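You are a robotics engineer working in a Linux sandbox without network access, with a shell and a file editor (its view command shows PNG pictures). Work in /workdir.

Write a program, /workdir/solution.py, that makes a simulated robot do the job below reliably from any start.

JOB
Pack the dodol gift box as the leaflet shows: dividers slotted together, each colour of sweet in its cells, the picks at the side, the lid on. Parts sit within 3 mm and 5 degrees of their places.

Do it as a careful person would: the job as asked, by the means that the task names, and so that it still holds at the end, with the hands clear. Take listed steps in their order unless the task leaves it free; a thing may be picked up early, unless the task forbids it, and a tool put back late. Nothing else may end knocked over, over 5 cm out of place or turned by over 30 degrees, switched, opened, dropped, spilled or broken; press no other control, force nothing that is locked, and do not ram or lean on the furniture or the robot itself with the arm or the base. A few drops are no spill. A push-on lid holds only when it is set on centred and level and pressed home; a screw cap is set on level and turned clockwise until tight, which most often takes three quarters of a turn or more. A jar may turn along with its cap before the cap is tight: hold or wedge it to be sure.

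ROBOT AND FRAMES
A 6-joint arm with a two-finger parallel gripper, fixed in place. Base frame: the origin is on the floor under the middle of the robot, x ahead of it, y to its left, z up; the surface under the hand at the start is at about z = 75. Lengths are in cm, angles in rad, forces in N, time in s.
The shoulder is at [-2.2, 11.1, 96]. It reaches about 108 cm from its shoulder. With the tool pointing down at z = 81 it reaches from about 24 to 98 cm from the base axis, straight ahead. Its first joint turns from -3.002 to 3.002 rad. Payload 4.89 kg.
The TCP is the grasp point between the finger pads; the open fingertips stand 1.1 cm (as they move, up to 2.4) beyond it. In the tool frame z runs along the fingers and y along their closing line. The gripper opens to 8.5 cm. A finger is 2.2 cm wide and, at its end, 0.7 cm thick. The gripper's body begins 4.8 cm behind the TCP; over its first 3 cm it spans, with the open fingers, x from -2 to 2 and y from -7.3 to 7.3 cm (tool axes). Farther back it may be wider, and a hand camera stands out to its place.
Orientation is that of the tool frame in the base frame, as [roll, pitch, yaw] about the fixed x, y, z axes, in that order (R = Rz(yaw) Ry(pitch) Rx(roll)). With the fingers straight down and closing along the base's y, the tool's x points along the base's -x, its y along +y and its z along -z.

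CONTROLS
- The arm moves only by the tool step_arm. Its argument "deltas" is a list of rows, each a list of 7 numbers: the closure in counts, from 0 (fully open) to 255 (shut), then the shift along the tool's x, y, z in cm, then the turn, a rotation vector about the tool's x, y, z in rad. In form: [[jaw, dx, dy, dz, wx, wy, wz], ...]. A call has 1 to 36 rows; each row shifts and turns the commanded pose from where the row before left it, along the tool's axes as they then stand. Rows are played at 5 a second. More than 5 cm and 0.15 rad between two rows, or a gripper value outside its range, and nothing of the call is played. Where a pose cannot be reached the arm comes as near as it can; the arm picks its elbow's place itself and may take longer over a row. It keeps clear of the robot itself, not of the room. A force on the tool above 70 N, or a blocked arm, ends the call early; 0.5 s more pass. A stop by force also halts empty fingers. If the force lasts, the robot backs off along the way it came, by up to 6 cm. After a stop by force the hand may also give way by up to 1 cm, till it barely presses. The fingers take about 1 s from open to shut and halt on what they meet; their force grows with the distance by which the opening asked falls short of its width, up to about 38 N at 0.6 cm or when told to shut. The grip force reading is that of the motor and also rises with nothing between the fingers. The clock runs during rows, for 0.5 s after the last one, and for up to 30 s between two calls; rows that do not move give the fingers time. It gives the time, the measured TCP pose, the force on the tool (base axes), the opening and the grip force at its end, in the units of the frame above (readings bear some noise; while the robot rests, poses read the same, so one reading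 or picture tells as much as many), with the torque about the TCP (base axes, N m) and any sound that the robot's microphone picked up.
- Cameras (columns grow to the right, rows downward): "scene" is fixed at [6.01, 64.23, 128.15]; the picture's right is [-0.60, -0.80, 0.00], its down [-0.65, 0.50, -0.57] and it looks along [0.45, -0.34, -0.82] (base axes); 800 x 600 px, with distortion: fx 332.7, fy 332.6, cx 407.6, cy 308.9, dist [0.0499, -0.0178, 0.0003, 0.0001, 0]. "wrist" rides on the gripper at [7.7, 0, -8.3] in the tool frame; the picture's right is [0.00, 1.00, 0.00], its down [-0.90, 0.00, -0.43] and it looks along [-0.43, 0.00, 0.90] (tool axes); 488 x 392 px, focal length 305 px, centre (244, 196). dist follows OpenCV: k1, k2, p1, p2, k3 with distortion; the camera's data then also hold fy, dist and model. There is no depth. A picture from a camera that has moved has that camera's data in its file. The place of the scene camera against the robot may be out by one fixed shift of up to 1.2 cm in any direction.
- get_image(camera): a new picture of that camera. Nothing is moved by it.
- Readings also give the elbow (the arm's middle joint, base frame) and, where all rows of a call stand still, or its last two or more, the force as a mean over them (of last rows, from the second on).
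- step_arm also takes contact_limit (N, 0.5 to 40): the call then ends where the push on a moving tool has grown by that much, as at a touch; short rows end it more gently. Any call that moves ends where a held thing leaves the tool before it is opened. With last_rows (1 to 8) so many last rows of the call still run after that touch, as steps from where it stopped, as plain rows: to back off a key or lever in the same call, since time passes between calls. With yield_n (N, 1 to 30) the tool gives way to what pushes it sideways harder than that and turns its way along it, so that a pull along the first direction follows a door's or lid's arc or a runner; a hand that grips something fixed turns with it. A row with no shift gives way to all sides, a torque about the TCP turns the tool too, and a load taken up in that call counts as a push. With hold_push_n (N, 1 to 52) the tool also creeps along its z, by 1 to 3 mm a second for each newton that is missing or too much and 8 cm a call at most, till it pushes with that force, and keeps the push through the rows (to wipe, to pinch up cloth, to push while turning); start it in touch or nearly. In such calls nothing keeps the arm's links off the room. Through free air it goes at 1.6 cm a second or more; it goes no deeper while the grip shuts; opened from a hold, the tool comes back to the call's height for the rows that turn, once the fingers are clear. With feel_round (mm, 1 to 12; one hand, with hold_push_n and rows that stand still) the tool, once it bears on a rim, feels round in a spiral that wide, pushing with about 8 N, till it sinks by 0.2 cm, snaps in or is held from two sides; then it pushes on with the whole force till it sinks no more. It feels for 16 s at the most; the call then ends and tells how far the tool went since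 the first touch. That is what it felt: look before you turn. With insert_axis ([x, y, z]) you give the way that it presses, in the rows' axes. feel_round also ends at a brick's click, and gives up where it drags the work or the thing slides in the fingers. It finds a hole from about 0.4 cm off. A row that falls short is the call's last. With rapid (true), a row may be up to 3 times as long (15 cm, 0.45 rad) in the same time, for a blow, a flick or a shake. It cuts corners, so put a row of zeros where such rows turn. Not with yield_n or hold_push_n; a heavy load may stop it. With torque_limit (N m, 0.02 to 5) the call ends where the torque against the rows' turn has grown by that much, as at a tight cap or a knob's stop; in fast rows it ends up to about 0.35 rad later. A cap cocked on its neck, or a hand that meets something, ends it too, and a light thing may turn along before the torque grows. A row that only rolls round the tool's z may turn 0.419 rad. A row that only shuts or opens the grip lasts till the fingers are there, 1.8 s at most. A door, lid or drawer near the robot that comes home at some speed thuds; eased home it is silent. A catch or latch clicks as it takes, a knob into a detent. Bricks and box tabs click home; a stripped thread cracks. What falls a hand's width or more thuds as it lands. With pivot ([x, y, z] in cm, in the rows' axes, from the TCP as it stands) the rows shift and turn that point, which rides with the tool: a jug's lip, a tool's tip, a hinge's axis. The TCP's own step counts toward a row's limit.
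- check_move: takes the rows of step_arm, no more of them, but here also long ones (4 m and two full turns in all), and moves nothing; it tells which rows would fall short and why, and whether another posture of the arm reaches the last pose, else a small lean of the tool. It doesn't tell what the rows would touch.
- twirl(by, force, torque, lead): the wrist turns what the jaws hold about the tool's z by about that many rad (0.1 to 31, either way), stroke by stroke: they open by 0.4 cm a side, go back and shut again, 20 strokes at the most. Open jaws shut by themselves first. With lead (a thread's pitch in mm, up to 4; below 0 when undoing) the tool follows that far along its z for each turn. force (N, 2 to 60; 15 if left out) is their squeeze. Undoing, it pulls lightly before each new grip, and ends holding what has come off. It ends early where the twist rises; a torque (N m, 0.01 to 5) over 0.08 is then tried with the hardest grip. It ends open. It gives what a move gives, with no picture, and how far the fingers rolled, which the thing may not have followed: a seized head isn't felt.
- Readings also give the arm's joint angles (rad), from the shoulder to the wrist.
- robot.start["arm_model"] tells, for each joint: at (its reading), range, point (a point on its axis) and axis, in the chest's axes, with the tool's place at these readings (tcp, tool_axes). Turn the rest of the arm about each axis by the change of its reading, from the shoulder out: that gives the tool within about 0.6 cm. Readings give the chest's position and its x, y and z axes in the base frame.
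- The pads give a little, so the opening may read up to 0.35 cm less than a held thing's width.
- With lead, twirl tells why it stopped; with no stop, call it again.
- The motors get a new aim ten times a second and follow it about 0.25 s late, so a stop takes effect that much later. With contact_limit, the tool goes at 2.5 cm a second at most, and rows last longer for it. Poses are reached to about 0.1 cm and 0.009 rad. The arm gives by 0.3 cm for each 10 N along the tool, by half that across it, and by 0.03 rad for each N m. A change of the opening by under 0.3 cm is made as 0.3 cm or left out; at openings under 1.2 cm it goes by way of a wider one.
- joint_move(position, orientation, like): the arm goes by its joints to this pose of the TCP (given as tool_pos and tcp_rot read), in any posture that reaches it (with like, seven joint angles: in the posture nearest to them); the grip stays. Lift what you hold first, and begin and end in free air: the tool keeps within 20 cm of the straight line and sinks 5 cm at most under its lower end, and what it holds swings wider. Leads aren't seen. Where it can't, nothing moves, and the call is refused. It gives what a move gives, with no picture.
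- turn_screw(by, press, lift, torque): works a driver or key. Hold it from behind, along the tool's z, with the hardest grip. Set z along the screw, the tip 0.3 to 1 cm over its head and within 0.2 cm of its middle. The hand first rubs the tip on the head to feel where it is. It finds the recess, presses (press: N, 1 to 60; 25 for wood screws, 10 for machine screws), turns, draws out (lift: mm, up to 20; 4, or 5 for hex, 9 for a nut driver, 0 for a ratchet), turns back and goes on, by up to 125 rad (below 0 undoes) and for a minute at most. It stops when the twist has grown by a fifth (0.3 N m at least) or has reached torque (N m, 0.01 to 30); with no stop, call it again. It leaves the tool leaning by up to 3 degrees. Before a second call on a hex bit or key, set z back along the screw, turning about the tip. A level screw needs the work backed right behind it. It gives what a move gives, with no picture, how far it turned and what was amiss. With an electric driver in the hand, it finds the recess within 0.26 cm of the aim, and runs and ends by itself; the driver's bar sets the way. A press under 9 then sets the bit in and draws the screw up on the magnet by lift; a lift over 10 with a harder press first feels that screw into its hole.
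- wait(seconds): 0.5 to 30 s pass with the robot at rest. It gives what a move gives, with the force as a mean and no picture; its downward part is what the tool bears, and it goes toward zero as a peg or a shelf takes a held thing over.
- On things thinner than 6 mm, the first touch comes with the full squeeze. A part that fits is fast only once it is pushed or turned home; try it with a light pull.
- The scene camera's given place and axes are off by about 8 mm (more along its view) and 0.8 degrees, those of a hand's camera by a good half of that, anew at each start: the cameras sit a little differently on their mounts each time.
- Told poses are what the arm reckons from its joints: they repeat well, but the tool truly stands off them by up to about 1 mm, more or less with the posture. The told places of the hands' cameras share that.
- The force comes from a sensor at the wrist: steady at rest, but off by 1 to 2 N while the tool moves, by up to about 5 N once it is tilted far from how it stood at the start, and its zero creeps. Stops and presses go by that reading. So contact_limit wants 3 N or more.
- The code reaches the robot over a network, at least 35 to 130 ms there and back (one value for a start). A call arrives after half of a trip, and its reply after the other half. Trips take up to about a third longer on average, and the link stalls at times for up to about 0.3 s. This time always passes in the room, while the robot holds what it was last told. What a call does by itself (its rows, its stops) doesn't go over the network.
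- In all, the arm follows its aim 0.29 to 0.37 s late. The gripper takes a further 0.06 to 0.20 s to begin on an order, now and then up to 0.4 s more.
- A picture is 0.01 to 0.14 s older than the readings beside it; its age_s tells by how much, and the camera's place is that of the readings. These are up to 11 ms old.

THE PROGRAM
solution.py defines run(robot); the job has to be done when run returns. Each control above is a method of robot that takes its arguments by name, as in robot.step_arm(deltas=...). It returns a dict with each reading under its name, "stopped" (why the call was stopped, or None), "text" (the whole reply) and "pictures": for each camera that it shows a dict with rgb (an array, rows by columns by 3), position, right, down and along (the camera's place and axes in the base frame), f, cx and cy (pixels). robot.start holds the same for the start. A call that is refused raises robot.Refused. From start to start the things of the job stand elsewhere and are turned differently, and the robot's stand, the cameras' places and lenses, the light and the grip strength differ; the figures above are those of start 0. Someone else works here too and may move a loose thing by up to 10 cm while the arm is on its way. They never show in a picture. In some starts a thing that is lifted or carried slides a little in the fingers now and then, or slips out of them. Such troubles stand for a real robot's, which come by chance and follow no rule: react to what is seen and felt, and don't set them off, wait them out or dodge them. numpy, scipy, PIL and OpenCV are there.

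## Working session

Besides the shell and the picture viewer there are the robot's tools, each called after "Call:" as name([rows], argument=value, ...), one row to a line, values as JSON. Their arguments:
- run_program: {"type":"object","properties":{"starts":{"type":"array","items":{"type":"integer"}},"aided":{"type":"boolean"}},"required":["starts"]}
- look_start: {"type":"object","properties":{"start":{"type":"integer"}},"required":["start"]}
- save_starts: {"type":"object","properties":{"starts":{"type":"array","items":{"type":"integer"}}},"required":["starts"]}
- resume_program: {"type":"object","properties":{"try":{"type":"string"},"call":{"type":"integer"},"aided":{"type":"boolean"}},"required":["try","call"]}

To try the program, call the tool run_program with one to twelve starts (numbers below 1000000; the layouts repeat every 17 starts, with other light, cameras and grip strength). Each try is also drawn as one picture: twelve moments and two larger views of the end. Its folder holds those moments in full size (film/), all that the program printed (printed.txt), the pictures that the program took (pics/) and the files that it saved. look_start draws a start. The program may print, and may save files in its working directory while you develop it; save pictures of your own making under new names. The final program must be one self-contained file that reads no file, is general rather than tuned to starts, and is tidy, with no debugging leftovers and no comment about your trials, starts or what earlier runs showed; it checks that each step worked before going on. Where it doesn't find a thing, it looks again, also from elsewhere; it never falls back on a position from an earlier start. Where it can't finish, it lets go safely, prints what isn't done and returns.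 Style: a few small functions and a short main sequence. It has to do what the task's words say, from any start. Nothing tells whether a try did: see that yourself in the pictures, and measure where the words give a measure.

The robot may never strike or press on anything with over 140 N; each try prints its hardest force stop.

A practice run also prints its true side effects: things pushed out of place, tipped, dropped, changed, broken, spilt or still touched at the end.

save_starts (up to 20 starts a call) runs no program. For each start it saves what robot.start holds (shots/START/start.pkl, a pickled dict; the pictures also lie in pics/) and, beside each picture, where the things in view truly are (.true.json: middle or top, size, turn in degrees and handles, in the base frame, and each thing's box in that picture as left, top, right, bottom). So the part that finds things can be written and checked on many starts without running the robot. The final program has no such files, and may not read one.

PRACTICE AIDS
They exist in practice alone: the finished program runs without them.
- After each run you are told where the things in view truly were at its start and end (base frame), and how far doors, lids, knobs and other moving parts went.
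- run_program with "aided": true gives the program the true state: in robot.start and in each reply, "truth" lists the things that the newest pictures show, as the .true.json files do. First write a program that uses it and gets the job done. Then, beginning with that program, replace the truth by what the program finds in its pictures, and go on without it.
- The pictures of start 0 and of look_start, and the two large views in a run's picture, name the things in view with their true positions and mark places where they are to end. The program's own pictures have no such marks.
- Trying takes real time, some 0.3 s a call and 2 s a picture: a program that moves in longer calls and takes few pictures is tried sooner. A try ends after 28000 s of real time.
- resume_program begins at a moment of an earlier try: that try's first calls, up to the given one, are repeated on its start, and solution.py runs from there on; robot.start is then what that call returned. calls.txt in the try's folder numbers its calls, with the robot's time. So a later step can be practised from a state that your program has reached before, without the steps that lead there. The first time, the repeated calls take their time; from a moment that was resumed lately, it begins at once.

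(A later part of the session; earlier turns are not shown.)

View /workdir/m0.png

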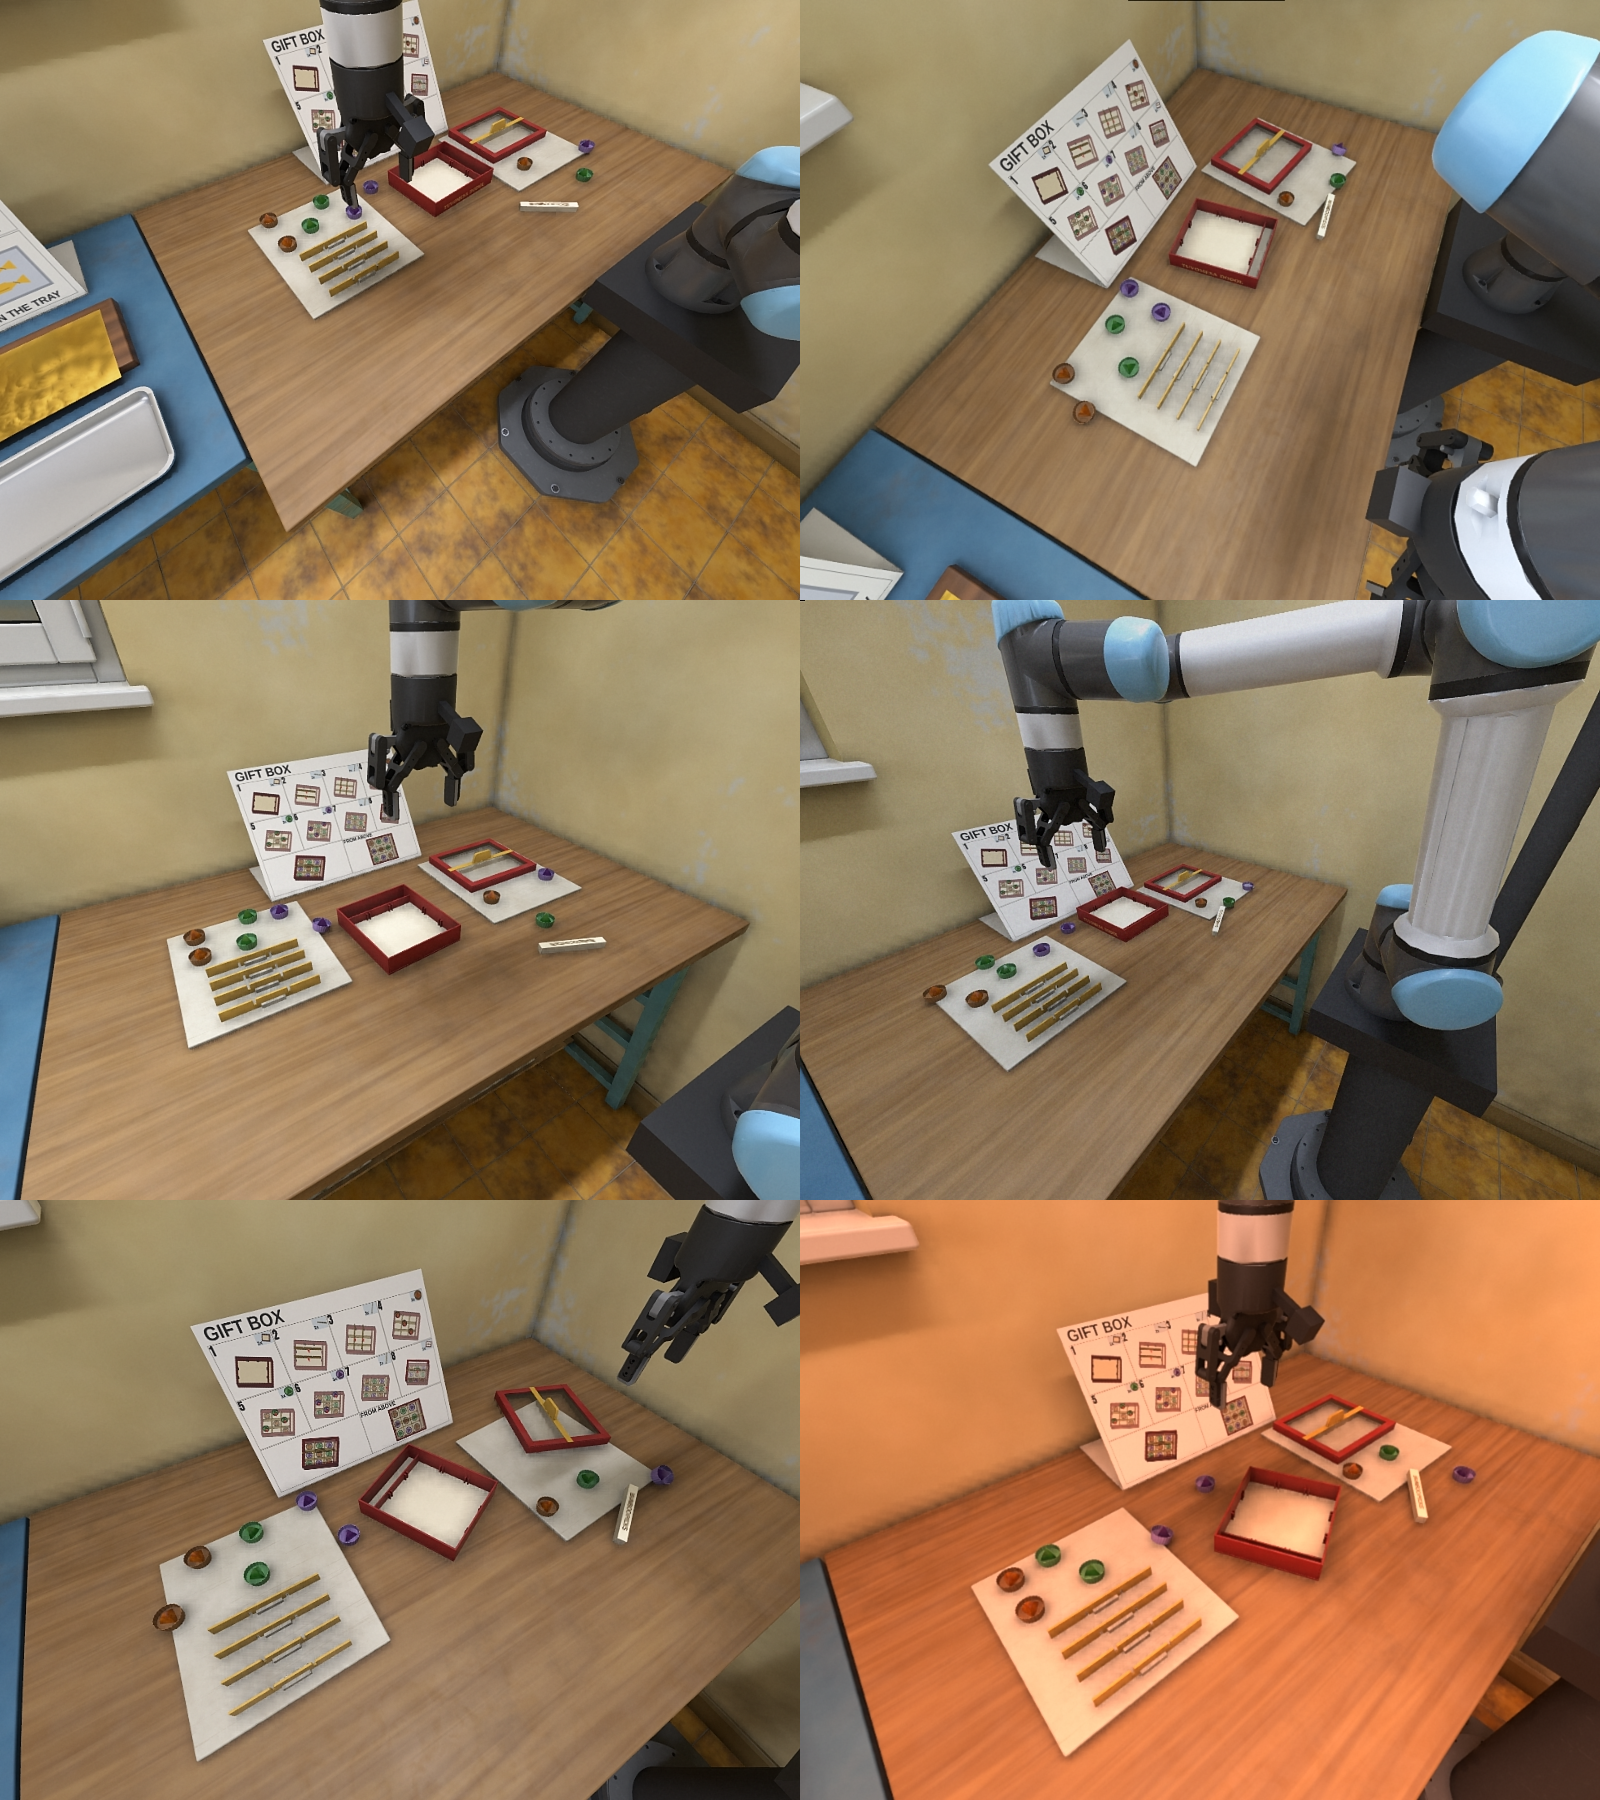

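View /workdir/m6.png

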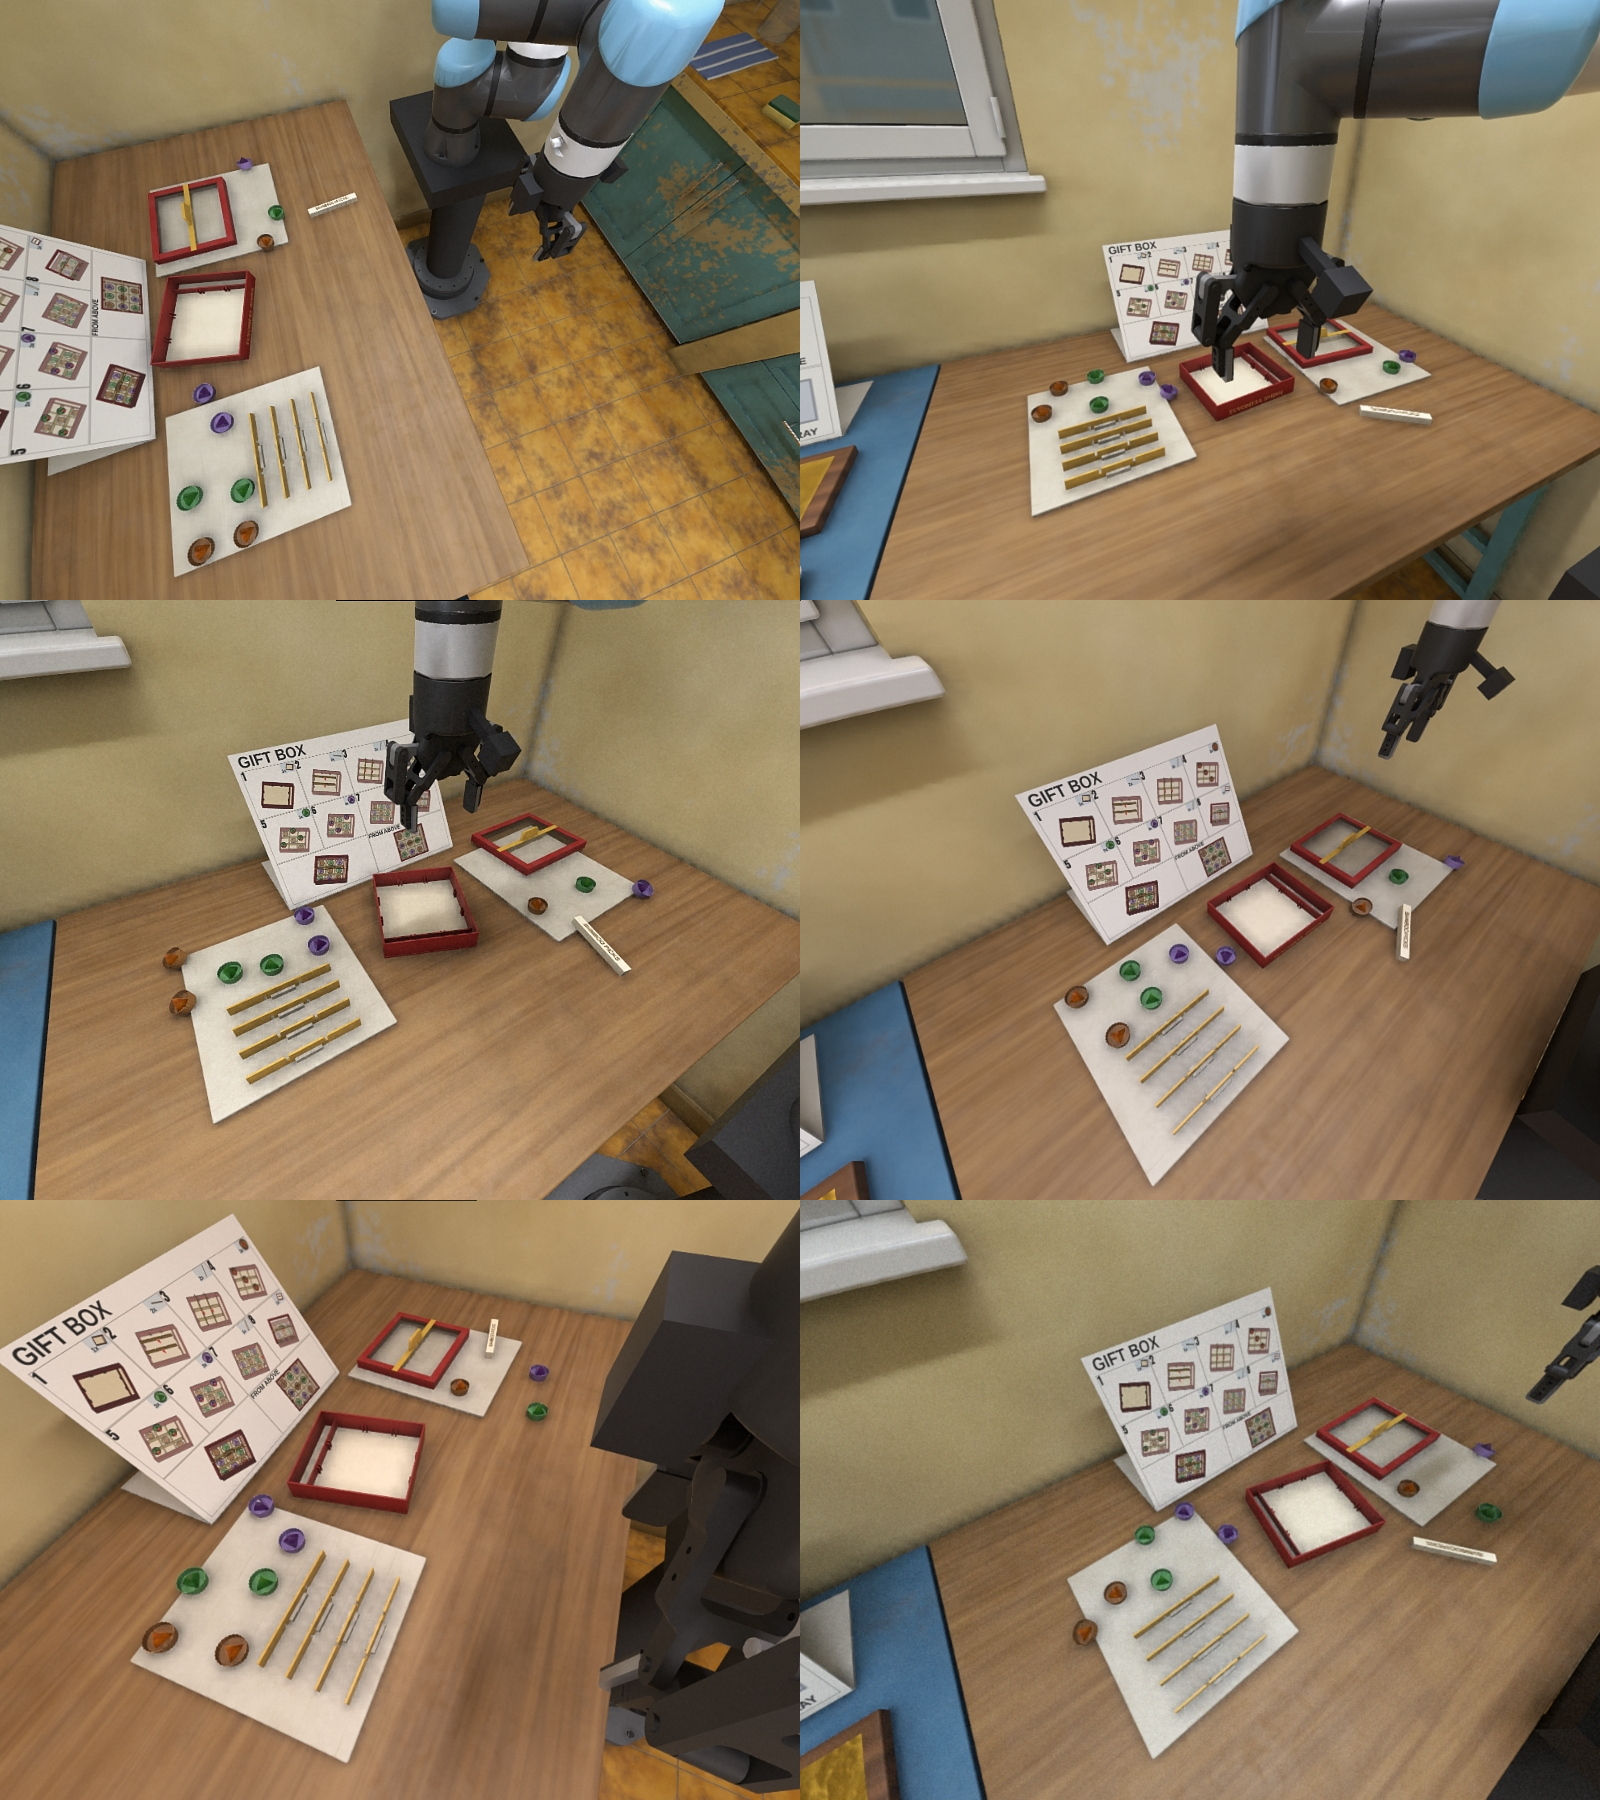

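View /workdir/m12.png

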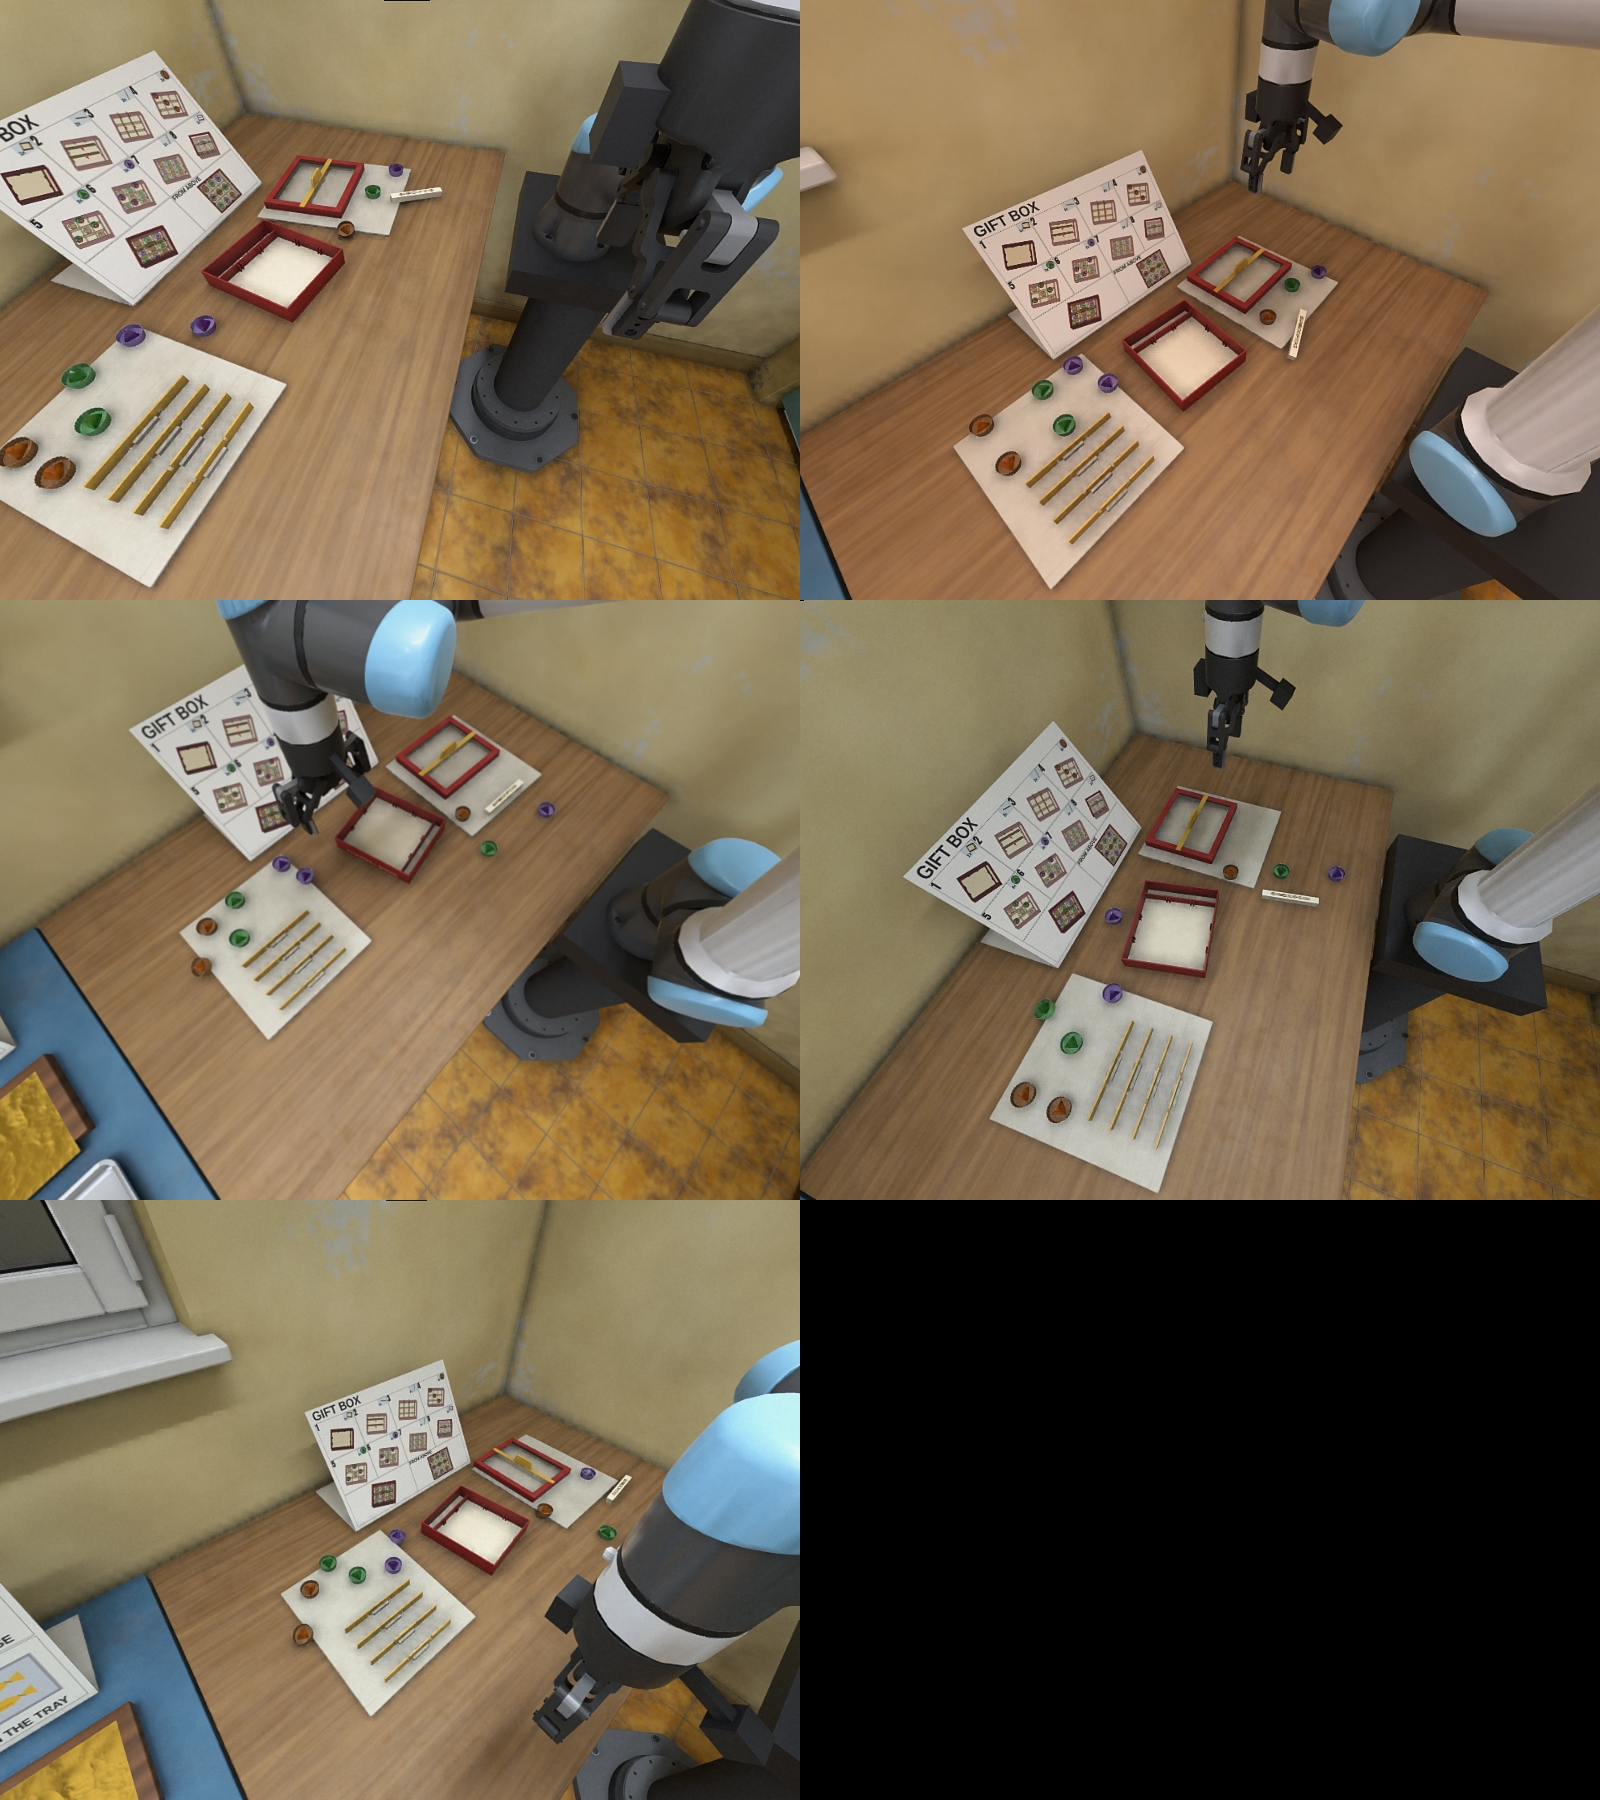

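Call:
look_start(start=4)

```text
time: 0.0
tool_pos: [59.72, 2.03, 102.74]
tcp_rot: [3.142, 0.0, -3.14]
force: [0.0, 0.0, 0.0]
wrist_torque: [0.0, 0.0, 0.0]
finger_gap: 8.52
grasp_force: 0.1
joint angles: [-0.215, 0.106, 0.0, 1.758, 1.864, 1.571, -0.215]
elbow: [10.58, -0.29, 138.3]
chest position: [0.01, 0.01, 95.98]
chest axes: [[1.0, 0.0004, 0.0], [-0.0004, 1.0, 0.0], [0.0, 0.0, 1.0]]
pictures: runs/002_start4/pics/000_scene.png, runs/002_start4/pics/000_wrist.png
```

```bash
cd /workdir; sed -n 120,300p layouts.txt | cut -c1-90
```

```text
== 7 [33.88, 45.82, 108.62] [3.141, 0.0, -3.142] [  6.84  64.15 129.04] [ 0.8198 -0.38   -
    red gift box           [70.4, 28.9, 77.0] [19.9, 17.4, 4.0] -85.0 0 
    slotted card divider   [56.5, 58.7, 76.8] [16.7, 0.3, 2.0] -90.0 0 
    slotted card divider   [60.5, 58.7, 76.8] [16.7, 0.3, 2.0] -90.0 0 
    slotted card divider   [64.5, 58.7, 76.8] [16.7, 0.3, 2.0] -90.0 180 
    slotted card divider   [68.5, 58.7, 76.8] [16.7, 0.3, 2.0] -90.0 180 
    brown soursop sweet    [83.2, 65.7, 77.3] [3.8, 3.8, 3.0] 60.0 0 
    brown soursop sweet    [76.2, 69.5, 77.3] [3.8, 3.8, 3.0] 166.0 0 
    brown soursop sweet    [59.5, 11.4, 77.3] [3.8, 3.8, 3.0] 145.0 0 
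    green pandan sweet     [84.3, 57.7, 77.3] [3.8, 3.8, 3.0] -168.0 0 
    green pandan sweet     [74.0, 58.7, 77.3] [3.8, 3.8, 3.0] 98.0 0 
    green pandan sweet     [59.1, -6.9, 77.3] [3.8, 3.8, 3.0] -17.0 0 
    purple yam sweet       [78.7, 47.2, 77.3] [3.8, 3.8, 3.0] -145.0 0 
    purple yam sweet       [72.4, 44.0, 77.0] [3.8, 3.8, 3.0] -74.0 20 
    purple yam sweet       [61.0, -14.3, 77.3] [3.8, 3.8, 3.0] -21.0 0 
    bamboo pick packet     [47.5, 4.8, 75.8] [13.0, 1.6, 1.6] -126.0 0 
    window lid             [76.3, 0.9, 77.9] [20.7, 18.2, 4.3] -94.0 0 
== 8 [56.91, 23.82, 104.77] [-3.138, 0.003, -3.137] [ 23.39  49.18 128.43] [ 0.6152 -0.367
    red gift box           [67.4, 19.1, 77.0] [19.9, 17.4, 4.0] 158.0 0 
    slotted card divider   [51.5, 48.7, 76.8] [16.7, 0.3, 2.0] -90.0 0 
    slotted card divider   [55.5, 48.7, 76.8] [16.7, 0.3, 2.0] -90.0 0 
    slotted card divider   [59.5, 48.7, 76.8] [16.7, 0.3, 2.0] -90.0 180 
    slotted card divider   [63.5, 48.7, 76.8] [16.7, 0.3, 2.0] -90.0 180 
    brown soursop sweet    [79.2, 62.9, 77.1] [3.8, 3.8, 3.0] 125.0 28 
    brown soursop sweet    [69.1, 63.0, 77.1] [3.8, 3.8, 3.0] 13.0 26 
    brown soursop sweet    [56.1, -1.5, 77.3] [3.8, 3.8, 3.0] 17.0 0 
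    green pandan sweet     [71.0, 55.1, 77.3] [3.8, 3.8, 3.0] 52.0 0 
    green pandan sweet     [69.0, 48.7, 77.3] [3.8, 3.8, 3.0] 98.0 0 
    green pandan sweet     [55.7, -15.1, 77.3] [3.8, 3.8, 3.0] -6.0 0 
    purple yam sweet       [77.6, 39.8, 77.3] [3.8, 3.8, 3.0] 144.0 0 
    purple yam sweet       [69.0, 40.2, 77.3] [3.8, 3.8, 3.0] 145.0 0 
    purple yam sweet       [48.5, -24.4, 77.0] [3.8, 3.8, 3.0] 122.0 25 
    bamboo pick packet     [43.2, -4.2, 76.3] [13.0, 1.6, 1.6] 171.0 4 
    window lid             [74.3, -16.6, 77.8] [20.7, 18.2, 4.3] 94.0 3 
== 9 [62.03, -11.8, 104.0] [-3.141, 0.0, -3.141] [ 41.05  49.08 128.24] [ 0.4698 -0.4074 -
    red gift box           [63.8, 13.7, 77.0] [19.9, 17.4, 4.0] -93.0 0 
    slotted card divider   [46.5, 43.7, 76.8] [16.7, 0.3, 2.0] -90.0 0 
    slotted card divider   [50.5, 43.7, 76.8] [16.7, 0.3, 2.0] -90.0 0 
    slotted card divider   [54.5, 43.7, 76.8] [16.7, 0.3, 2.0] -90.0 180 
    slotted card divider   [58.5, 43.7, 76.8] [16.7, 0.3, 2.0] -90.0 180 
    brown soursop sweet    [72.8, 53.3, 77.3] [3.8, 3.8, 3.0] -22.0 0 
    brown soursop sweet    [62.4, 51.2, 77.3] [3.8, 3.8, 3.0] 162.0 0 
    brown soursop sweet    [51.4, -2.0, 77.1] [3.8, 3.8, 3.0] 157.0 26 
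    green pandan sweet     [71.0, 43.7, 77.3] [3.8, 3.8, 3.0] -43.0 0 
    green pandan sweet     [64.0, 43.7, 77.3] [3.8, 3.8, 3.0] 98.0 0 
    green pandan sweet     [51.0, -16.2, 77.3] [3.8, 3.8, 3.0] -121.0 0 
    purple yam sweet       [67.9, 34.7, 77.3] [3.8, 3.8, 3.0] 104.0 0 
    purple yam sweet       [61.9, 27.9, 76.5] [3.8, 3.8, 3.0] 11.0 0 
    purple yam sweet       [45.0, -31.0, 76.9] [3.8, 3.8, 3.0] 168.0 18 
    bamboo pick packet     [42.6, -2.9, 76.4] [13.0, 1.6, 1.6] 117.0 9 
    window lid             [65.0, -16.2, 77.9] [20.7, 18.2, 4.3] -90.0 0 
== 10 [34.36, 37.81, 109.97] [-3.142, 0.0, 3.141] [ 40.5   48.86 128.13] [ 0.222  -0.5078 
    red gift box           [66.9, 11.8, 77.0] [19.9, 17.4, 4.0] 13.0 0 
    slotted card divider   [51.1, 38.1, 76.8] [16.7, 0.3, 2.0] -87.0 0 
    slotted card divider   [55.1, 38.3, 76.8] [16.7, 0.3, 2.0] -87.0 0 
    slotted card divider   [59.1, 38.4, 76.8] [16.7, 0.3, 2.0] -87.0 180 
    slotted card divider   [63.1, 38.6, 76.8] [16.7, 0.3, 2.0] -87.0 180 
    brown soursop sweet    [76.7, 49.1, 77.3] [3.8, 3.8, 3.0] 105.0 0 
    brown soursop sweet    [67.1, 46.8, 77.3] [3.8, 3.8, 3.0] -1.0 0 
    brown soursop sweet    [57.4, -13.4, 77.3] [3.8, 3.8, 3.0] -170.0 0 
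    green pandan sweet     [78.3, 41.3, 77.3] [3.8, 3.8, 3.0] -82.0 0 
    green pandan sweet     [69.0, 37.6, 77.3] [3.8, 3.8, 3.0] -157.0 0 
    green pandan sweet     [41.3, -13.1, 76.5] [3.8, 3.8, 3.0] -60.0 0 
    purple yam sweet       [77.2, 26.9, 77.3] [3.8, 3.8, 3.0] 60.0 0 
    purple yam sweet       [69.0, 30.4, 77.3] [3.8, 3.8, 3.0] 148.0 0 
    purple yam sweet       [43.7, -25.0, 76.5] [3.8, 3.8, 3.0] -50.0 0 
    bamboo pick packet     [56.3, -32.5, 76.6] [13.0, 1.6, 1.6] -79.0 0 
    window lid             [71.0, -22.4, 77.9] [20.7, 18.2, 4.3] -92.0 0 
== 11 [45.68, -12.71, 101.33] [3.14, 0.0, 3.14] [ 41.07  49.21 128.18] [ 0.4744 -0.3519 -0
    red gift box           [59.0, 12.2, 77.0] [19.9, 17.4, 4.0] 77.0 0 
    slotted card divider   [46.5, 43.7, 76.8] [16.7, 0.3, 2.0] -90.0 0 
    slotted card divider   [50.5, 43.7, 76.8] [16.7, 0.3, 2.0] -90.0 0 
    slotted card divider   [54.5, 43.7, 76.8] [16.7, 0.3, 2.0] -90.0 180 
    slotted card divider   [58.5, 43.7, 76.8] [16.7, 0.3, 2.0] -90.0 180 
    brown soursop sweet    [66.7, 51.2, 77.3] [3.8, 3.8, 3.0] -34.0 0 
    brown soursop sweet    [64.0, 58.2, 77.0] [3.8, 3.8, 3.0] -93.0 22 
    brown soursop sweet    [51.0, -7.7, 77.3] [3.8, 3.8, 3.0] -168.0 0 
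    green pandan sweet     [73.8, 41.6, 77.3] [3.8, 3.8, 3.0] -155.0 0 
    green pandan sweet     [64.0, 43.7, 77.3] [3.8, 3.8, 3.0] 98.0 0 
    green pandan sweet     [38.5, -15.1, 76.5] [3.8, 3.8, 3.0] -91.0 0 
    purple yam sweet       [73.9, 32.4, 77.3] [3.8, 3.8, 3.0] -49.0 0 
    purple yam sweet       [64.7, 28.4, 76.8] [3.8, 3.8, 3.0] -123.0 15 
    purple yam sweet       [47.8, -30.6, 77.0] [3.8, 3.8, 3.0] -24.0 22 
    bamboo pick packet     [38.0, -1.9, 75.8] [13.0, 1.6, 1.6] 38.0 0 
    window lid             [65.0, -16.2, 77.9] [20.7, 18.2, 4.3] -90.0 0 
== 12 [12.96, 42.83, 109.86] [-3.141, 0.0, -3.14] [ 22.37  63.65 128.24] [ 0.1649 -0.6016 
    red gift box           [60.8, 22.0, 77.0] [19.9, 17.4, 4.0] -11.0 0 
    slotted card divider   [51.7, 57.1, 76.8] [16.7, 0.3, 2.0] -96.0 0 
    slotted card divider   [55.7, 56.7, 76.8] [16.7, 0.3, 2.0] -96.0 0 
    slotted card divider   [59.6, 56.2, 76.8] [16.7, 0.3, 2.0] -96.0 180 
    slotted card divider   [63.6, 55.8, 76.8] [16.7, 0.3, 2.0] -96.0 180 
    brown soursop sweet    [77.0, 62.9, 77.3] [3.8, 3.8, 3.0] -96.0 0 
    brown soursop sweet    [70.0, 63.7, 77.3] [3.8, 3.8, 3.0] 45.0 0 
    brown soursop sweet    [52.2, 7.2, 76.9] [3.8, 3.8, 3.0] 135.0 19 
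    green pandan sweet     [78.3, 51.5, 77.3] [3.8, 3.8, 3.0] 67.0 0 
    green pandan sweet     [70.7, 56.9, 77.3] [3.8, 3.8, 3.0] -95.0 0 
    green pandan sweet     [51.0, -7.6, 77.3] [3.8, 3.8, 3.0] -116.0 0 
    purple yam sweet       [76.2, 43.1, 77.3] [3.8, 3.8, 3.0] -153.0 0 
    purple yam sweet       [66.7, 37.8, 76.5] [3.8, 3.8, 3.0] -109.0 0 
    purple yam sweet       [48.4, -18.4, 77.3] [3.8, 3.8, 3.0] -31.0 0 
    bamboo pick packet     [40.7, -9.9, 76.3] [13.0, 1.6, 1.6] -145.0 5 
    window lid             [65.0, -6.5, 77.9] [20.7, 18.2, 4.3] -85.0 0 
== 13 [55.89, -4.25, 109.83] [-3.142, 0.0, 3.141] [ 23.01  48.87 144.34] [ 0.4496 -0.5027 
    red gift box           [59.5, 15.7, 77.0] [19.9, 17.4, 4.0] -6.0 0 
    slotted card divider   [47.7, 43.6, 76.8] [16.7, 0.3, 2.0] -90.0 0 
    slotted card divider   [51.7, 43.6, 76.8] [16.7, 0.3, 2.0] -90.0 0 
    slotted card divider   [55.7, 43.6, 76.8] [16.7, 0.3, 2.0] -90.0 180 
    slotted card divider   [59.7, 43.6, 76.8] [16.7, 0.3, 2.0] -90.0 180 
    brown soursop sweet    [75.2, 51.7, 77.3] [3.8, 3.8, 3.0] 0.0 0 
    brown soursop sweet    [65.2, 52.1, 77.3] [3.8, 3.8, 3.0] 51.0 0 
    brown soursop sweet    [51.8, -4.0, 77.3] [3.8, 3.8, 3.0] -165.0 0 
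    green pandan sweet     [73.5, 40.5, 77.3] [3.8, 3.8, 3.0] -103.0 0 
    green pandan sweet     [64.1, 42.0, 77.3] [3.8, 3.8, 3.0] 152.0 0 
    green pandan sweet     [53.6, -16.7, 77.3] [3.8, 3.8, 3.0] 9.0 0 
    purple yam sweet       [73.8, 33.3, 77.3] [3.8, 3.8, 3.0] 98.0 0 
    purple yam sweet       [65.2, 31.3, 77.3] [3.8, 3.8, 3.0] -60.0 0 
    purple yam sweet       [51.2, -25.2, 77.3] [3.8, 3.8, 3.0] 130.0 0 
    bamboo pick packet     [44.2, -4.6, 76.5] [13.0, 1.6, 1.6] 113.0 13 
    window lid             [66.2, -11.9, 77.9] [20.7, 18.2, 4.3] -87.0 0 
== 14 [55.64, 32.34, 101.75] [-3.141, 0.0, 3.14] [ 22.59  49.38 143.92] [ 0.2599 -0.2746 -
    red gift box           [59.4, 17.9, 77.0] [19.9, 17.4, 4.0] -167.0 0 
    slotted card divider   [46.5, 52.8, 76.8] [16.7, 0.3, 2.0] -90.0 0 
    slotted card divider   [50.5, 52.8, 76.8] [16.7, 0.3, 2.0] -90.0 0 
    slotted card divider   [54.5, 52.8, 76.8] [16.7, 0.3, 2.0] -90.0 180 
    slotted card divider   [58.5, 52.8, 76.8] [16.7, 0.3, 2.0] -90.0 180 
    brown soursop sweet    [71.1, 61.2, 77.3] [3.8, 3.8, 3.0] -90.0 0 
    brown soursop sweet    [64.8, 67.0, 77.0] [3.8, 3.8, 3.0] 174.0 25 
    brown soursop sweet    [50.9, 1.8, 77.3] [3.8, 3.8, 3.0] 80.0 0 
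    green pandan sweet     [71.9, 53.6, 77.3] [3.8, 3.8, 3.0] -5.0 0 
    green pandan sweet     [64.1, 58.0, 77.3] [3.8, 3.8, 3.0] -7.0 0 
    green pandan sweet     [40.2, 4.8, 76.5] [3.8, 3.8, 3.0] -145.0 0 
    purple yam sweet       [71.9, 41.0, 77.3] [3.8, 3.8, 3.0] 123.0 0 
    purple yam sweet       [65.6, 39.3, 77.3] [3.8, 3.8, 3.0] 14.0 0 
    purple yam sweet       [37.0, -13.5, 76.5] [3.8, 3.8, 3.0] 29.0 0 
    bamboo pick packet     [46.7, -9.1, 76.6] [13.0, 1.6, 1.6] -92.0 0 
    window lid             [65.8, -9.8, 77.9] [20.7, 18.2, 4.3] -92.0 0 
== 15 [55.89, -4.09, 106.18] [3.141, 0.0, 3.141] [ 40.38  48.93 144.07] [ 0.1695 -0.4792 -
== 16 [40.14, 42.43, 105.13] [-3.141, 0.0, -3.141] [ 41.19  63.97 144.4 ] [ 0.5311 -0.4601
    red gift box           [74.6, 12.3, 77.0] [19.9, 17.4, 4.0] 10.0 0 
    slotted card divider   [61.2, 42.9, 76.8] [16.7, 0.3, 2.0] -89.0 0 
    slotted card divider   [65.2, 43.0, 76.8] [16.7, 0.3, 2.0] -89.0 0 
    slotted card divider   [69.2, 43.1, 76.8] [16.7, 0.3, 2.0] -89.0 180 
    slotted card divider   [73.2, 43.1, 76.8] [16.7, 0.3, 2.0] -89.0 180 
    brown soursop sweet    [85.5, 51.9, 77.3] [3.8, 3.8, 3.0] -89.0 0 
    brown soursop sweet    [77.9, 58.0, 76.9] [3.8, 3.8, 3.0] -153.0 19 
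    brown soursop sweet    [66.9, -5.8, 77.3] [3.8, 3.8, 3.0] 82.0 0 
    green pandan sweet     [88.7, 45.4, 77.3] [3.8, 3.8, 3.0] 160.0 0 
    green pandan sweet     [81.9, 42.3, 77.3] [3.8, 3.8, 3.0] 171.0 0 
    green pandan sweet     [52.9, -11.6, 76.5] [3.8, 3.8, 3.0] -93.0 0 
    purple yam sweet       [84.9, 28.3, 76.9] [3.8, 3.8, 3.0] 173.0 16 
    purple yam sweet       [78.8, 34.7, 77.3] [3.8, 3.8, 3.0] 146.0 0 
    purple yam sweet       [67.5, -27.5, 77.3] [3.8, 3.8, 3.0] -73.0 0 
    bamboo pick packet     [58.9, -29.1, 75.8] [13.0, 1.6, 1.6] 95.0 0 
    window lid             [81.3, -15.5, 77.9] [20.7, 18.2, 4.3] 1.0 0 
```

View /workdir/runs/002_start4/pics/000_scene.png

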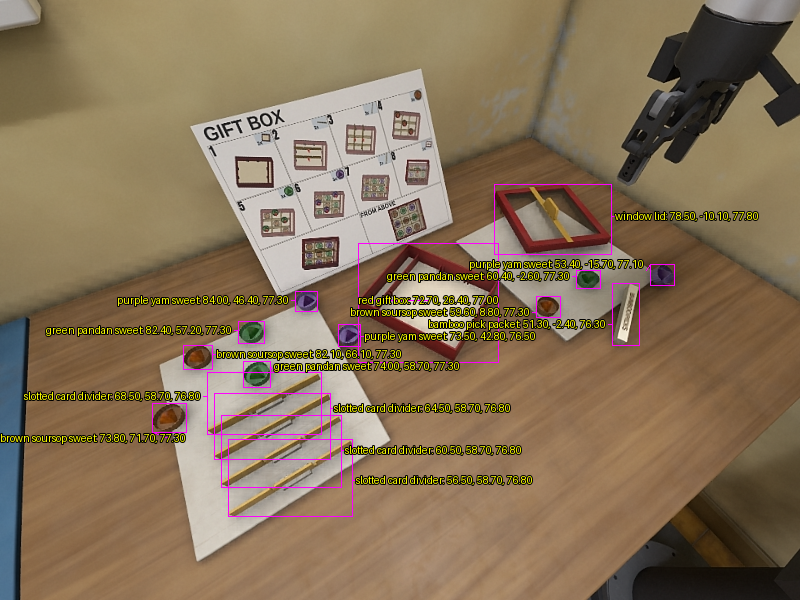

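```bash
cd /workdir; mkdir -p dev; cat > dev/geo.py <<'E'
import pickle,json,numpy as np,cv2
def ray(p,uv):
    uv=np.atleast_2d(np.array(uv,float))
    K=np.array([[p['f'],0,p['cx']],[0,p.get('fy',p['f']),p['cy']],[0,0,1]])
    d=np.array(p.get('dist',np.zeros(5)),float)
    n=cv2.undistortPoints(uv[:,None],K,d)[:,0]
    return n[:,:1]*np.array(p['right'])+n[:,1:]*np.array(p['down'])+np.array(p['along'])
def hit(p,uv,z):
    r=ray(p,uv);o=np.array(p['position'])
    return o+r*((z-o[2])/r[:,2])[:,None]
def proj(p,X):
    X=np.atleast_2d(X)-np.array(p['position'])
    c=np.stack([X@p['right'],X@p['down'],X@p['along']],1)
    K=np.array([[p['f'],0,p['cx']],[0,p.get('fy',p['f']),p['cy']],[0,0,1]])
    return cv2.projectPoints(c,np.zeros(3),np.zeros(3),K,np.array(p.get('dist',np.zeros(5)),float))[0][:,0]
E
python3 -c "
import sys; sys.path.insert(0,'dev')
from geo import *
s=pickle.load(open('shots/4/start.pkl','rb'));p=s['pictures']['scene']
b=hit(p,[(278,293),(453,222)],75);print(b)
for uv,bb in (((191,125),b[0]),((422,69),b[1])):
    r=ray(p,uv)[0];o=p['position'];t=(bb[1]-o[1])/r[1];print(o+t*r)
print(hit(p,[(160,365),(322,304),(390,440),(197,560)],75.8))
print(hit(p,[(457,243),(570,340),(657,280)],75.8))
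print(hit(p,[(532,137),(28,318)],75))
"

```

```text
[[91.27346456 48.62585855 75.        ]
 [90.3764119   6.03409595 75.        ]]
[139.89139528  48.62585855  87.2874349 ]
[105.53804432   6.03409595 101.44901428]
[[85.74811358 70.37131362 75.8       ]
 [83.47750308 42.42613736 75.8       ]
 [54.69023734 43.9555392  75.8       ]
 [55.12021531 70.75948019 75.8       ]]
[[ 83.43397976  10.13091892  75.8       ]
 [ 52.79014489   8.16736907  75.8       ]
 [ 53.65438253 -16.98940543  75.8       ]]
[[109.09217084 -36.93613398  75.        ]
 [109.43071142  89.25205448  75.        ]]
```

```bash
cd /workdir; cat > dev/base.py <<'E'
import numpy as np, cv2, pickle
from scipy.spatial.transform import Rotation as Rot

def down(yaw, lean=0.0):
    R0 = np.diag([-1.0, 1.0, -1.0])
    return Rot.from_euler('z', yaw).as_matrix() @ Rot.from_euler('y', -lean).as_matrix() @ R0

class Arm:
    def __init__(s, robot):
        s.r = robot; s.jaw = 0; s.take(robot.start); s.n=0
    def take(s, rep):
        s.rep = rep
        s.p = np.array(rep['tool_pos'], float)
        s.R = Rot.from_euler('xyz', rep['tcp_rot']).as_matrix()
        return rep
    def rows(s, p0, R0, p, R, step, turn=0.14):
        w = Rot.from_matrix(R0.T @ R).as_rotvec()
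        n = max(1, int(np.ceil(max(np.linalg.norm(p - p0) / step, np.linalg.norm(w) / turn))))
        out = []
        for i in range(n):
            Ri = R0 @ Rot.from_rotvec(w * i / n).as_matrix()
            out.append([s.jaw, *(Ri.T @ (p - p0) / n), *(w / n)])
        return [[float(v) for v in r] for r in out]
    def go(s, p, R=None, step=4.0, hold=0, **kw):
        p = np.array(p, float); R = s.R if R is None else R
        rows = s.rows(s.p, s.R, p, R, step) + [[s.jaw,0,0,0,0,0,0]]*hold
        for k in range(0, len(rows), 36):
            rep = s.take(s.r.step_arm(deltas=rows[k:k + 36], **kw))
            if rep['stopped']: break
        print('go', np.round(p,2), '->', s.p, 'rot err', np.round(Rot.from_matrix(s.R@R.T).as_rotvec(),4), 'F', rep['force'], 'gap', rep['finger_gap'], rep['stopped'], 't', rep['time'])
        return rep
    def grip(s, jaw, n=1):
        s.jaw = jaw
        rep = s.take(s.r.step_arm(deltas=[[jaw,0,0,0,0,0,0]]*n))
        print('grip', jaw, rep['finger_gap'], rep['grasp_force'], rep['force'], s.p)
        return rep
    def pic(s, name, cam='wrist'):
        rep = s.r.get_image(camera=cam)
        pickle.dump(rep, open(f'{name}.pkl', 'wb'))
        return rep
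    def cam_at(s, target, dist, yaw, lean):
        R = down(yaw, lean)
        along = R @ np.array([-0.43, 0, 0.903])
        c = np.array(target) - dist * along
        return c - R @ np.array([7.7, 0, -8.3]), R
E
cat > dev/x1.py <<'E'
def run(robot):
    a = Arm(robot)
    print(robot.start['truth'])
    T = robot.start['truth']
    T = T['things'] if isinstance(T, dict) else T
    box = [t for t in T if 'gift' in t['name']][0]['centre']
    lid = [t for t in T if 'lid' in t['name']][0]['centre']
    pk = [t for t in T if 'packet' in t['name']][0]['centre']
    dv = [t['centre'] for t in T if 'divider' in t['name']]
    a.go([45, 12, 104], down(0))
    print(a.rep['text']); print(a.rep.keys())
    lx = 81
    a.go(*a.cam_at([lx+7.5, 12, 88], 42, 0, 0.6)); r=a.pic('leaf_all'); print(r['text'], r.keys())
    for z,x in ((95,lx+11.3),(88,lx+7.4),(80.5,lx+3.1)):
        for y in (24,12,0):
            a.go(*a.cam_at([x, y, z], 22, 0, 0.6)); a.pic(f'leaf_{z}_{y}')
    a.go([55, 12, 104], down(0))
    a.go(*a.cam_at(box, 28, 0, -0.444)); a.pic('box_top')
    a.go(*a.cam_at(box, 24, 0, 0)); a.pic('box_obl')
    a.go(*a.cam_at(box, 24, 1.57, 0)); a.pic('box_obl2')
    a.go(*a.cam_at(lid, 28, 0, -0.444)); a.pic('lid_top')
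    a.go(*a.cam_at(lid, 24, 0, 0.4)); a.pic('lid_obl')
    a.go(*a.cam_at(pk, 20, 0, 0)); a.pic('pk')
    a.go([50,20,100], down(0))
    a.go(*a.cam_at(np.mean(dv,0), 22, 0, 0.3)); a.pic('div')
    a.go(*a.cam_at(np.mean(dv,0), 22, 0, -0.444)); a.pic('div_top')
    a.go(*a.cam_at([64,35.2,77], 19, 0, 0.5)); a.pic('sweet')
    a.go(*a.cam_at([64,35.2,77], 19, 0, -0.444)); a.pic('sweet_top')
    a.go([50,20,100], down(0))
    for j in (50,100,150,200,225,240,255):
        a.grip(j); a.pic(f'jaw{j}')
E
cat dev/base.py dev/x1.py > solution.py
```

```text
(no output)
```

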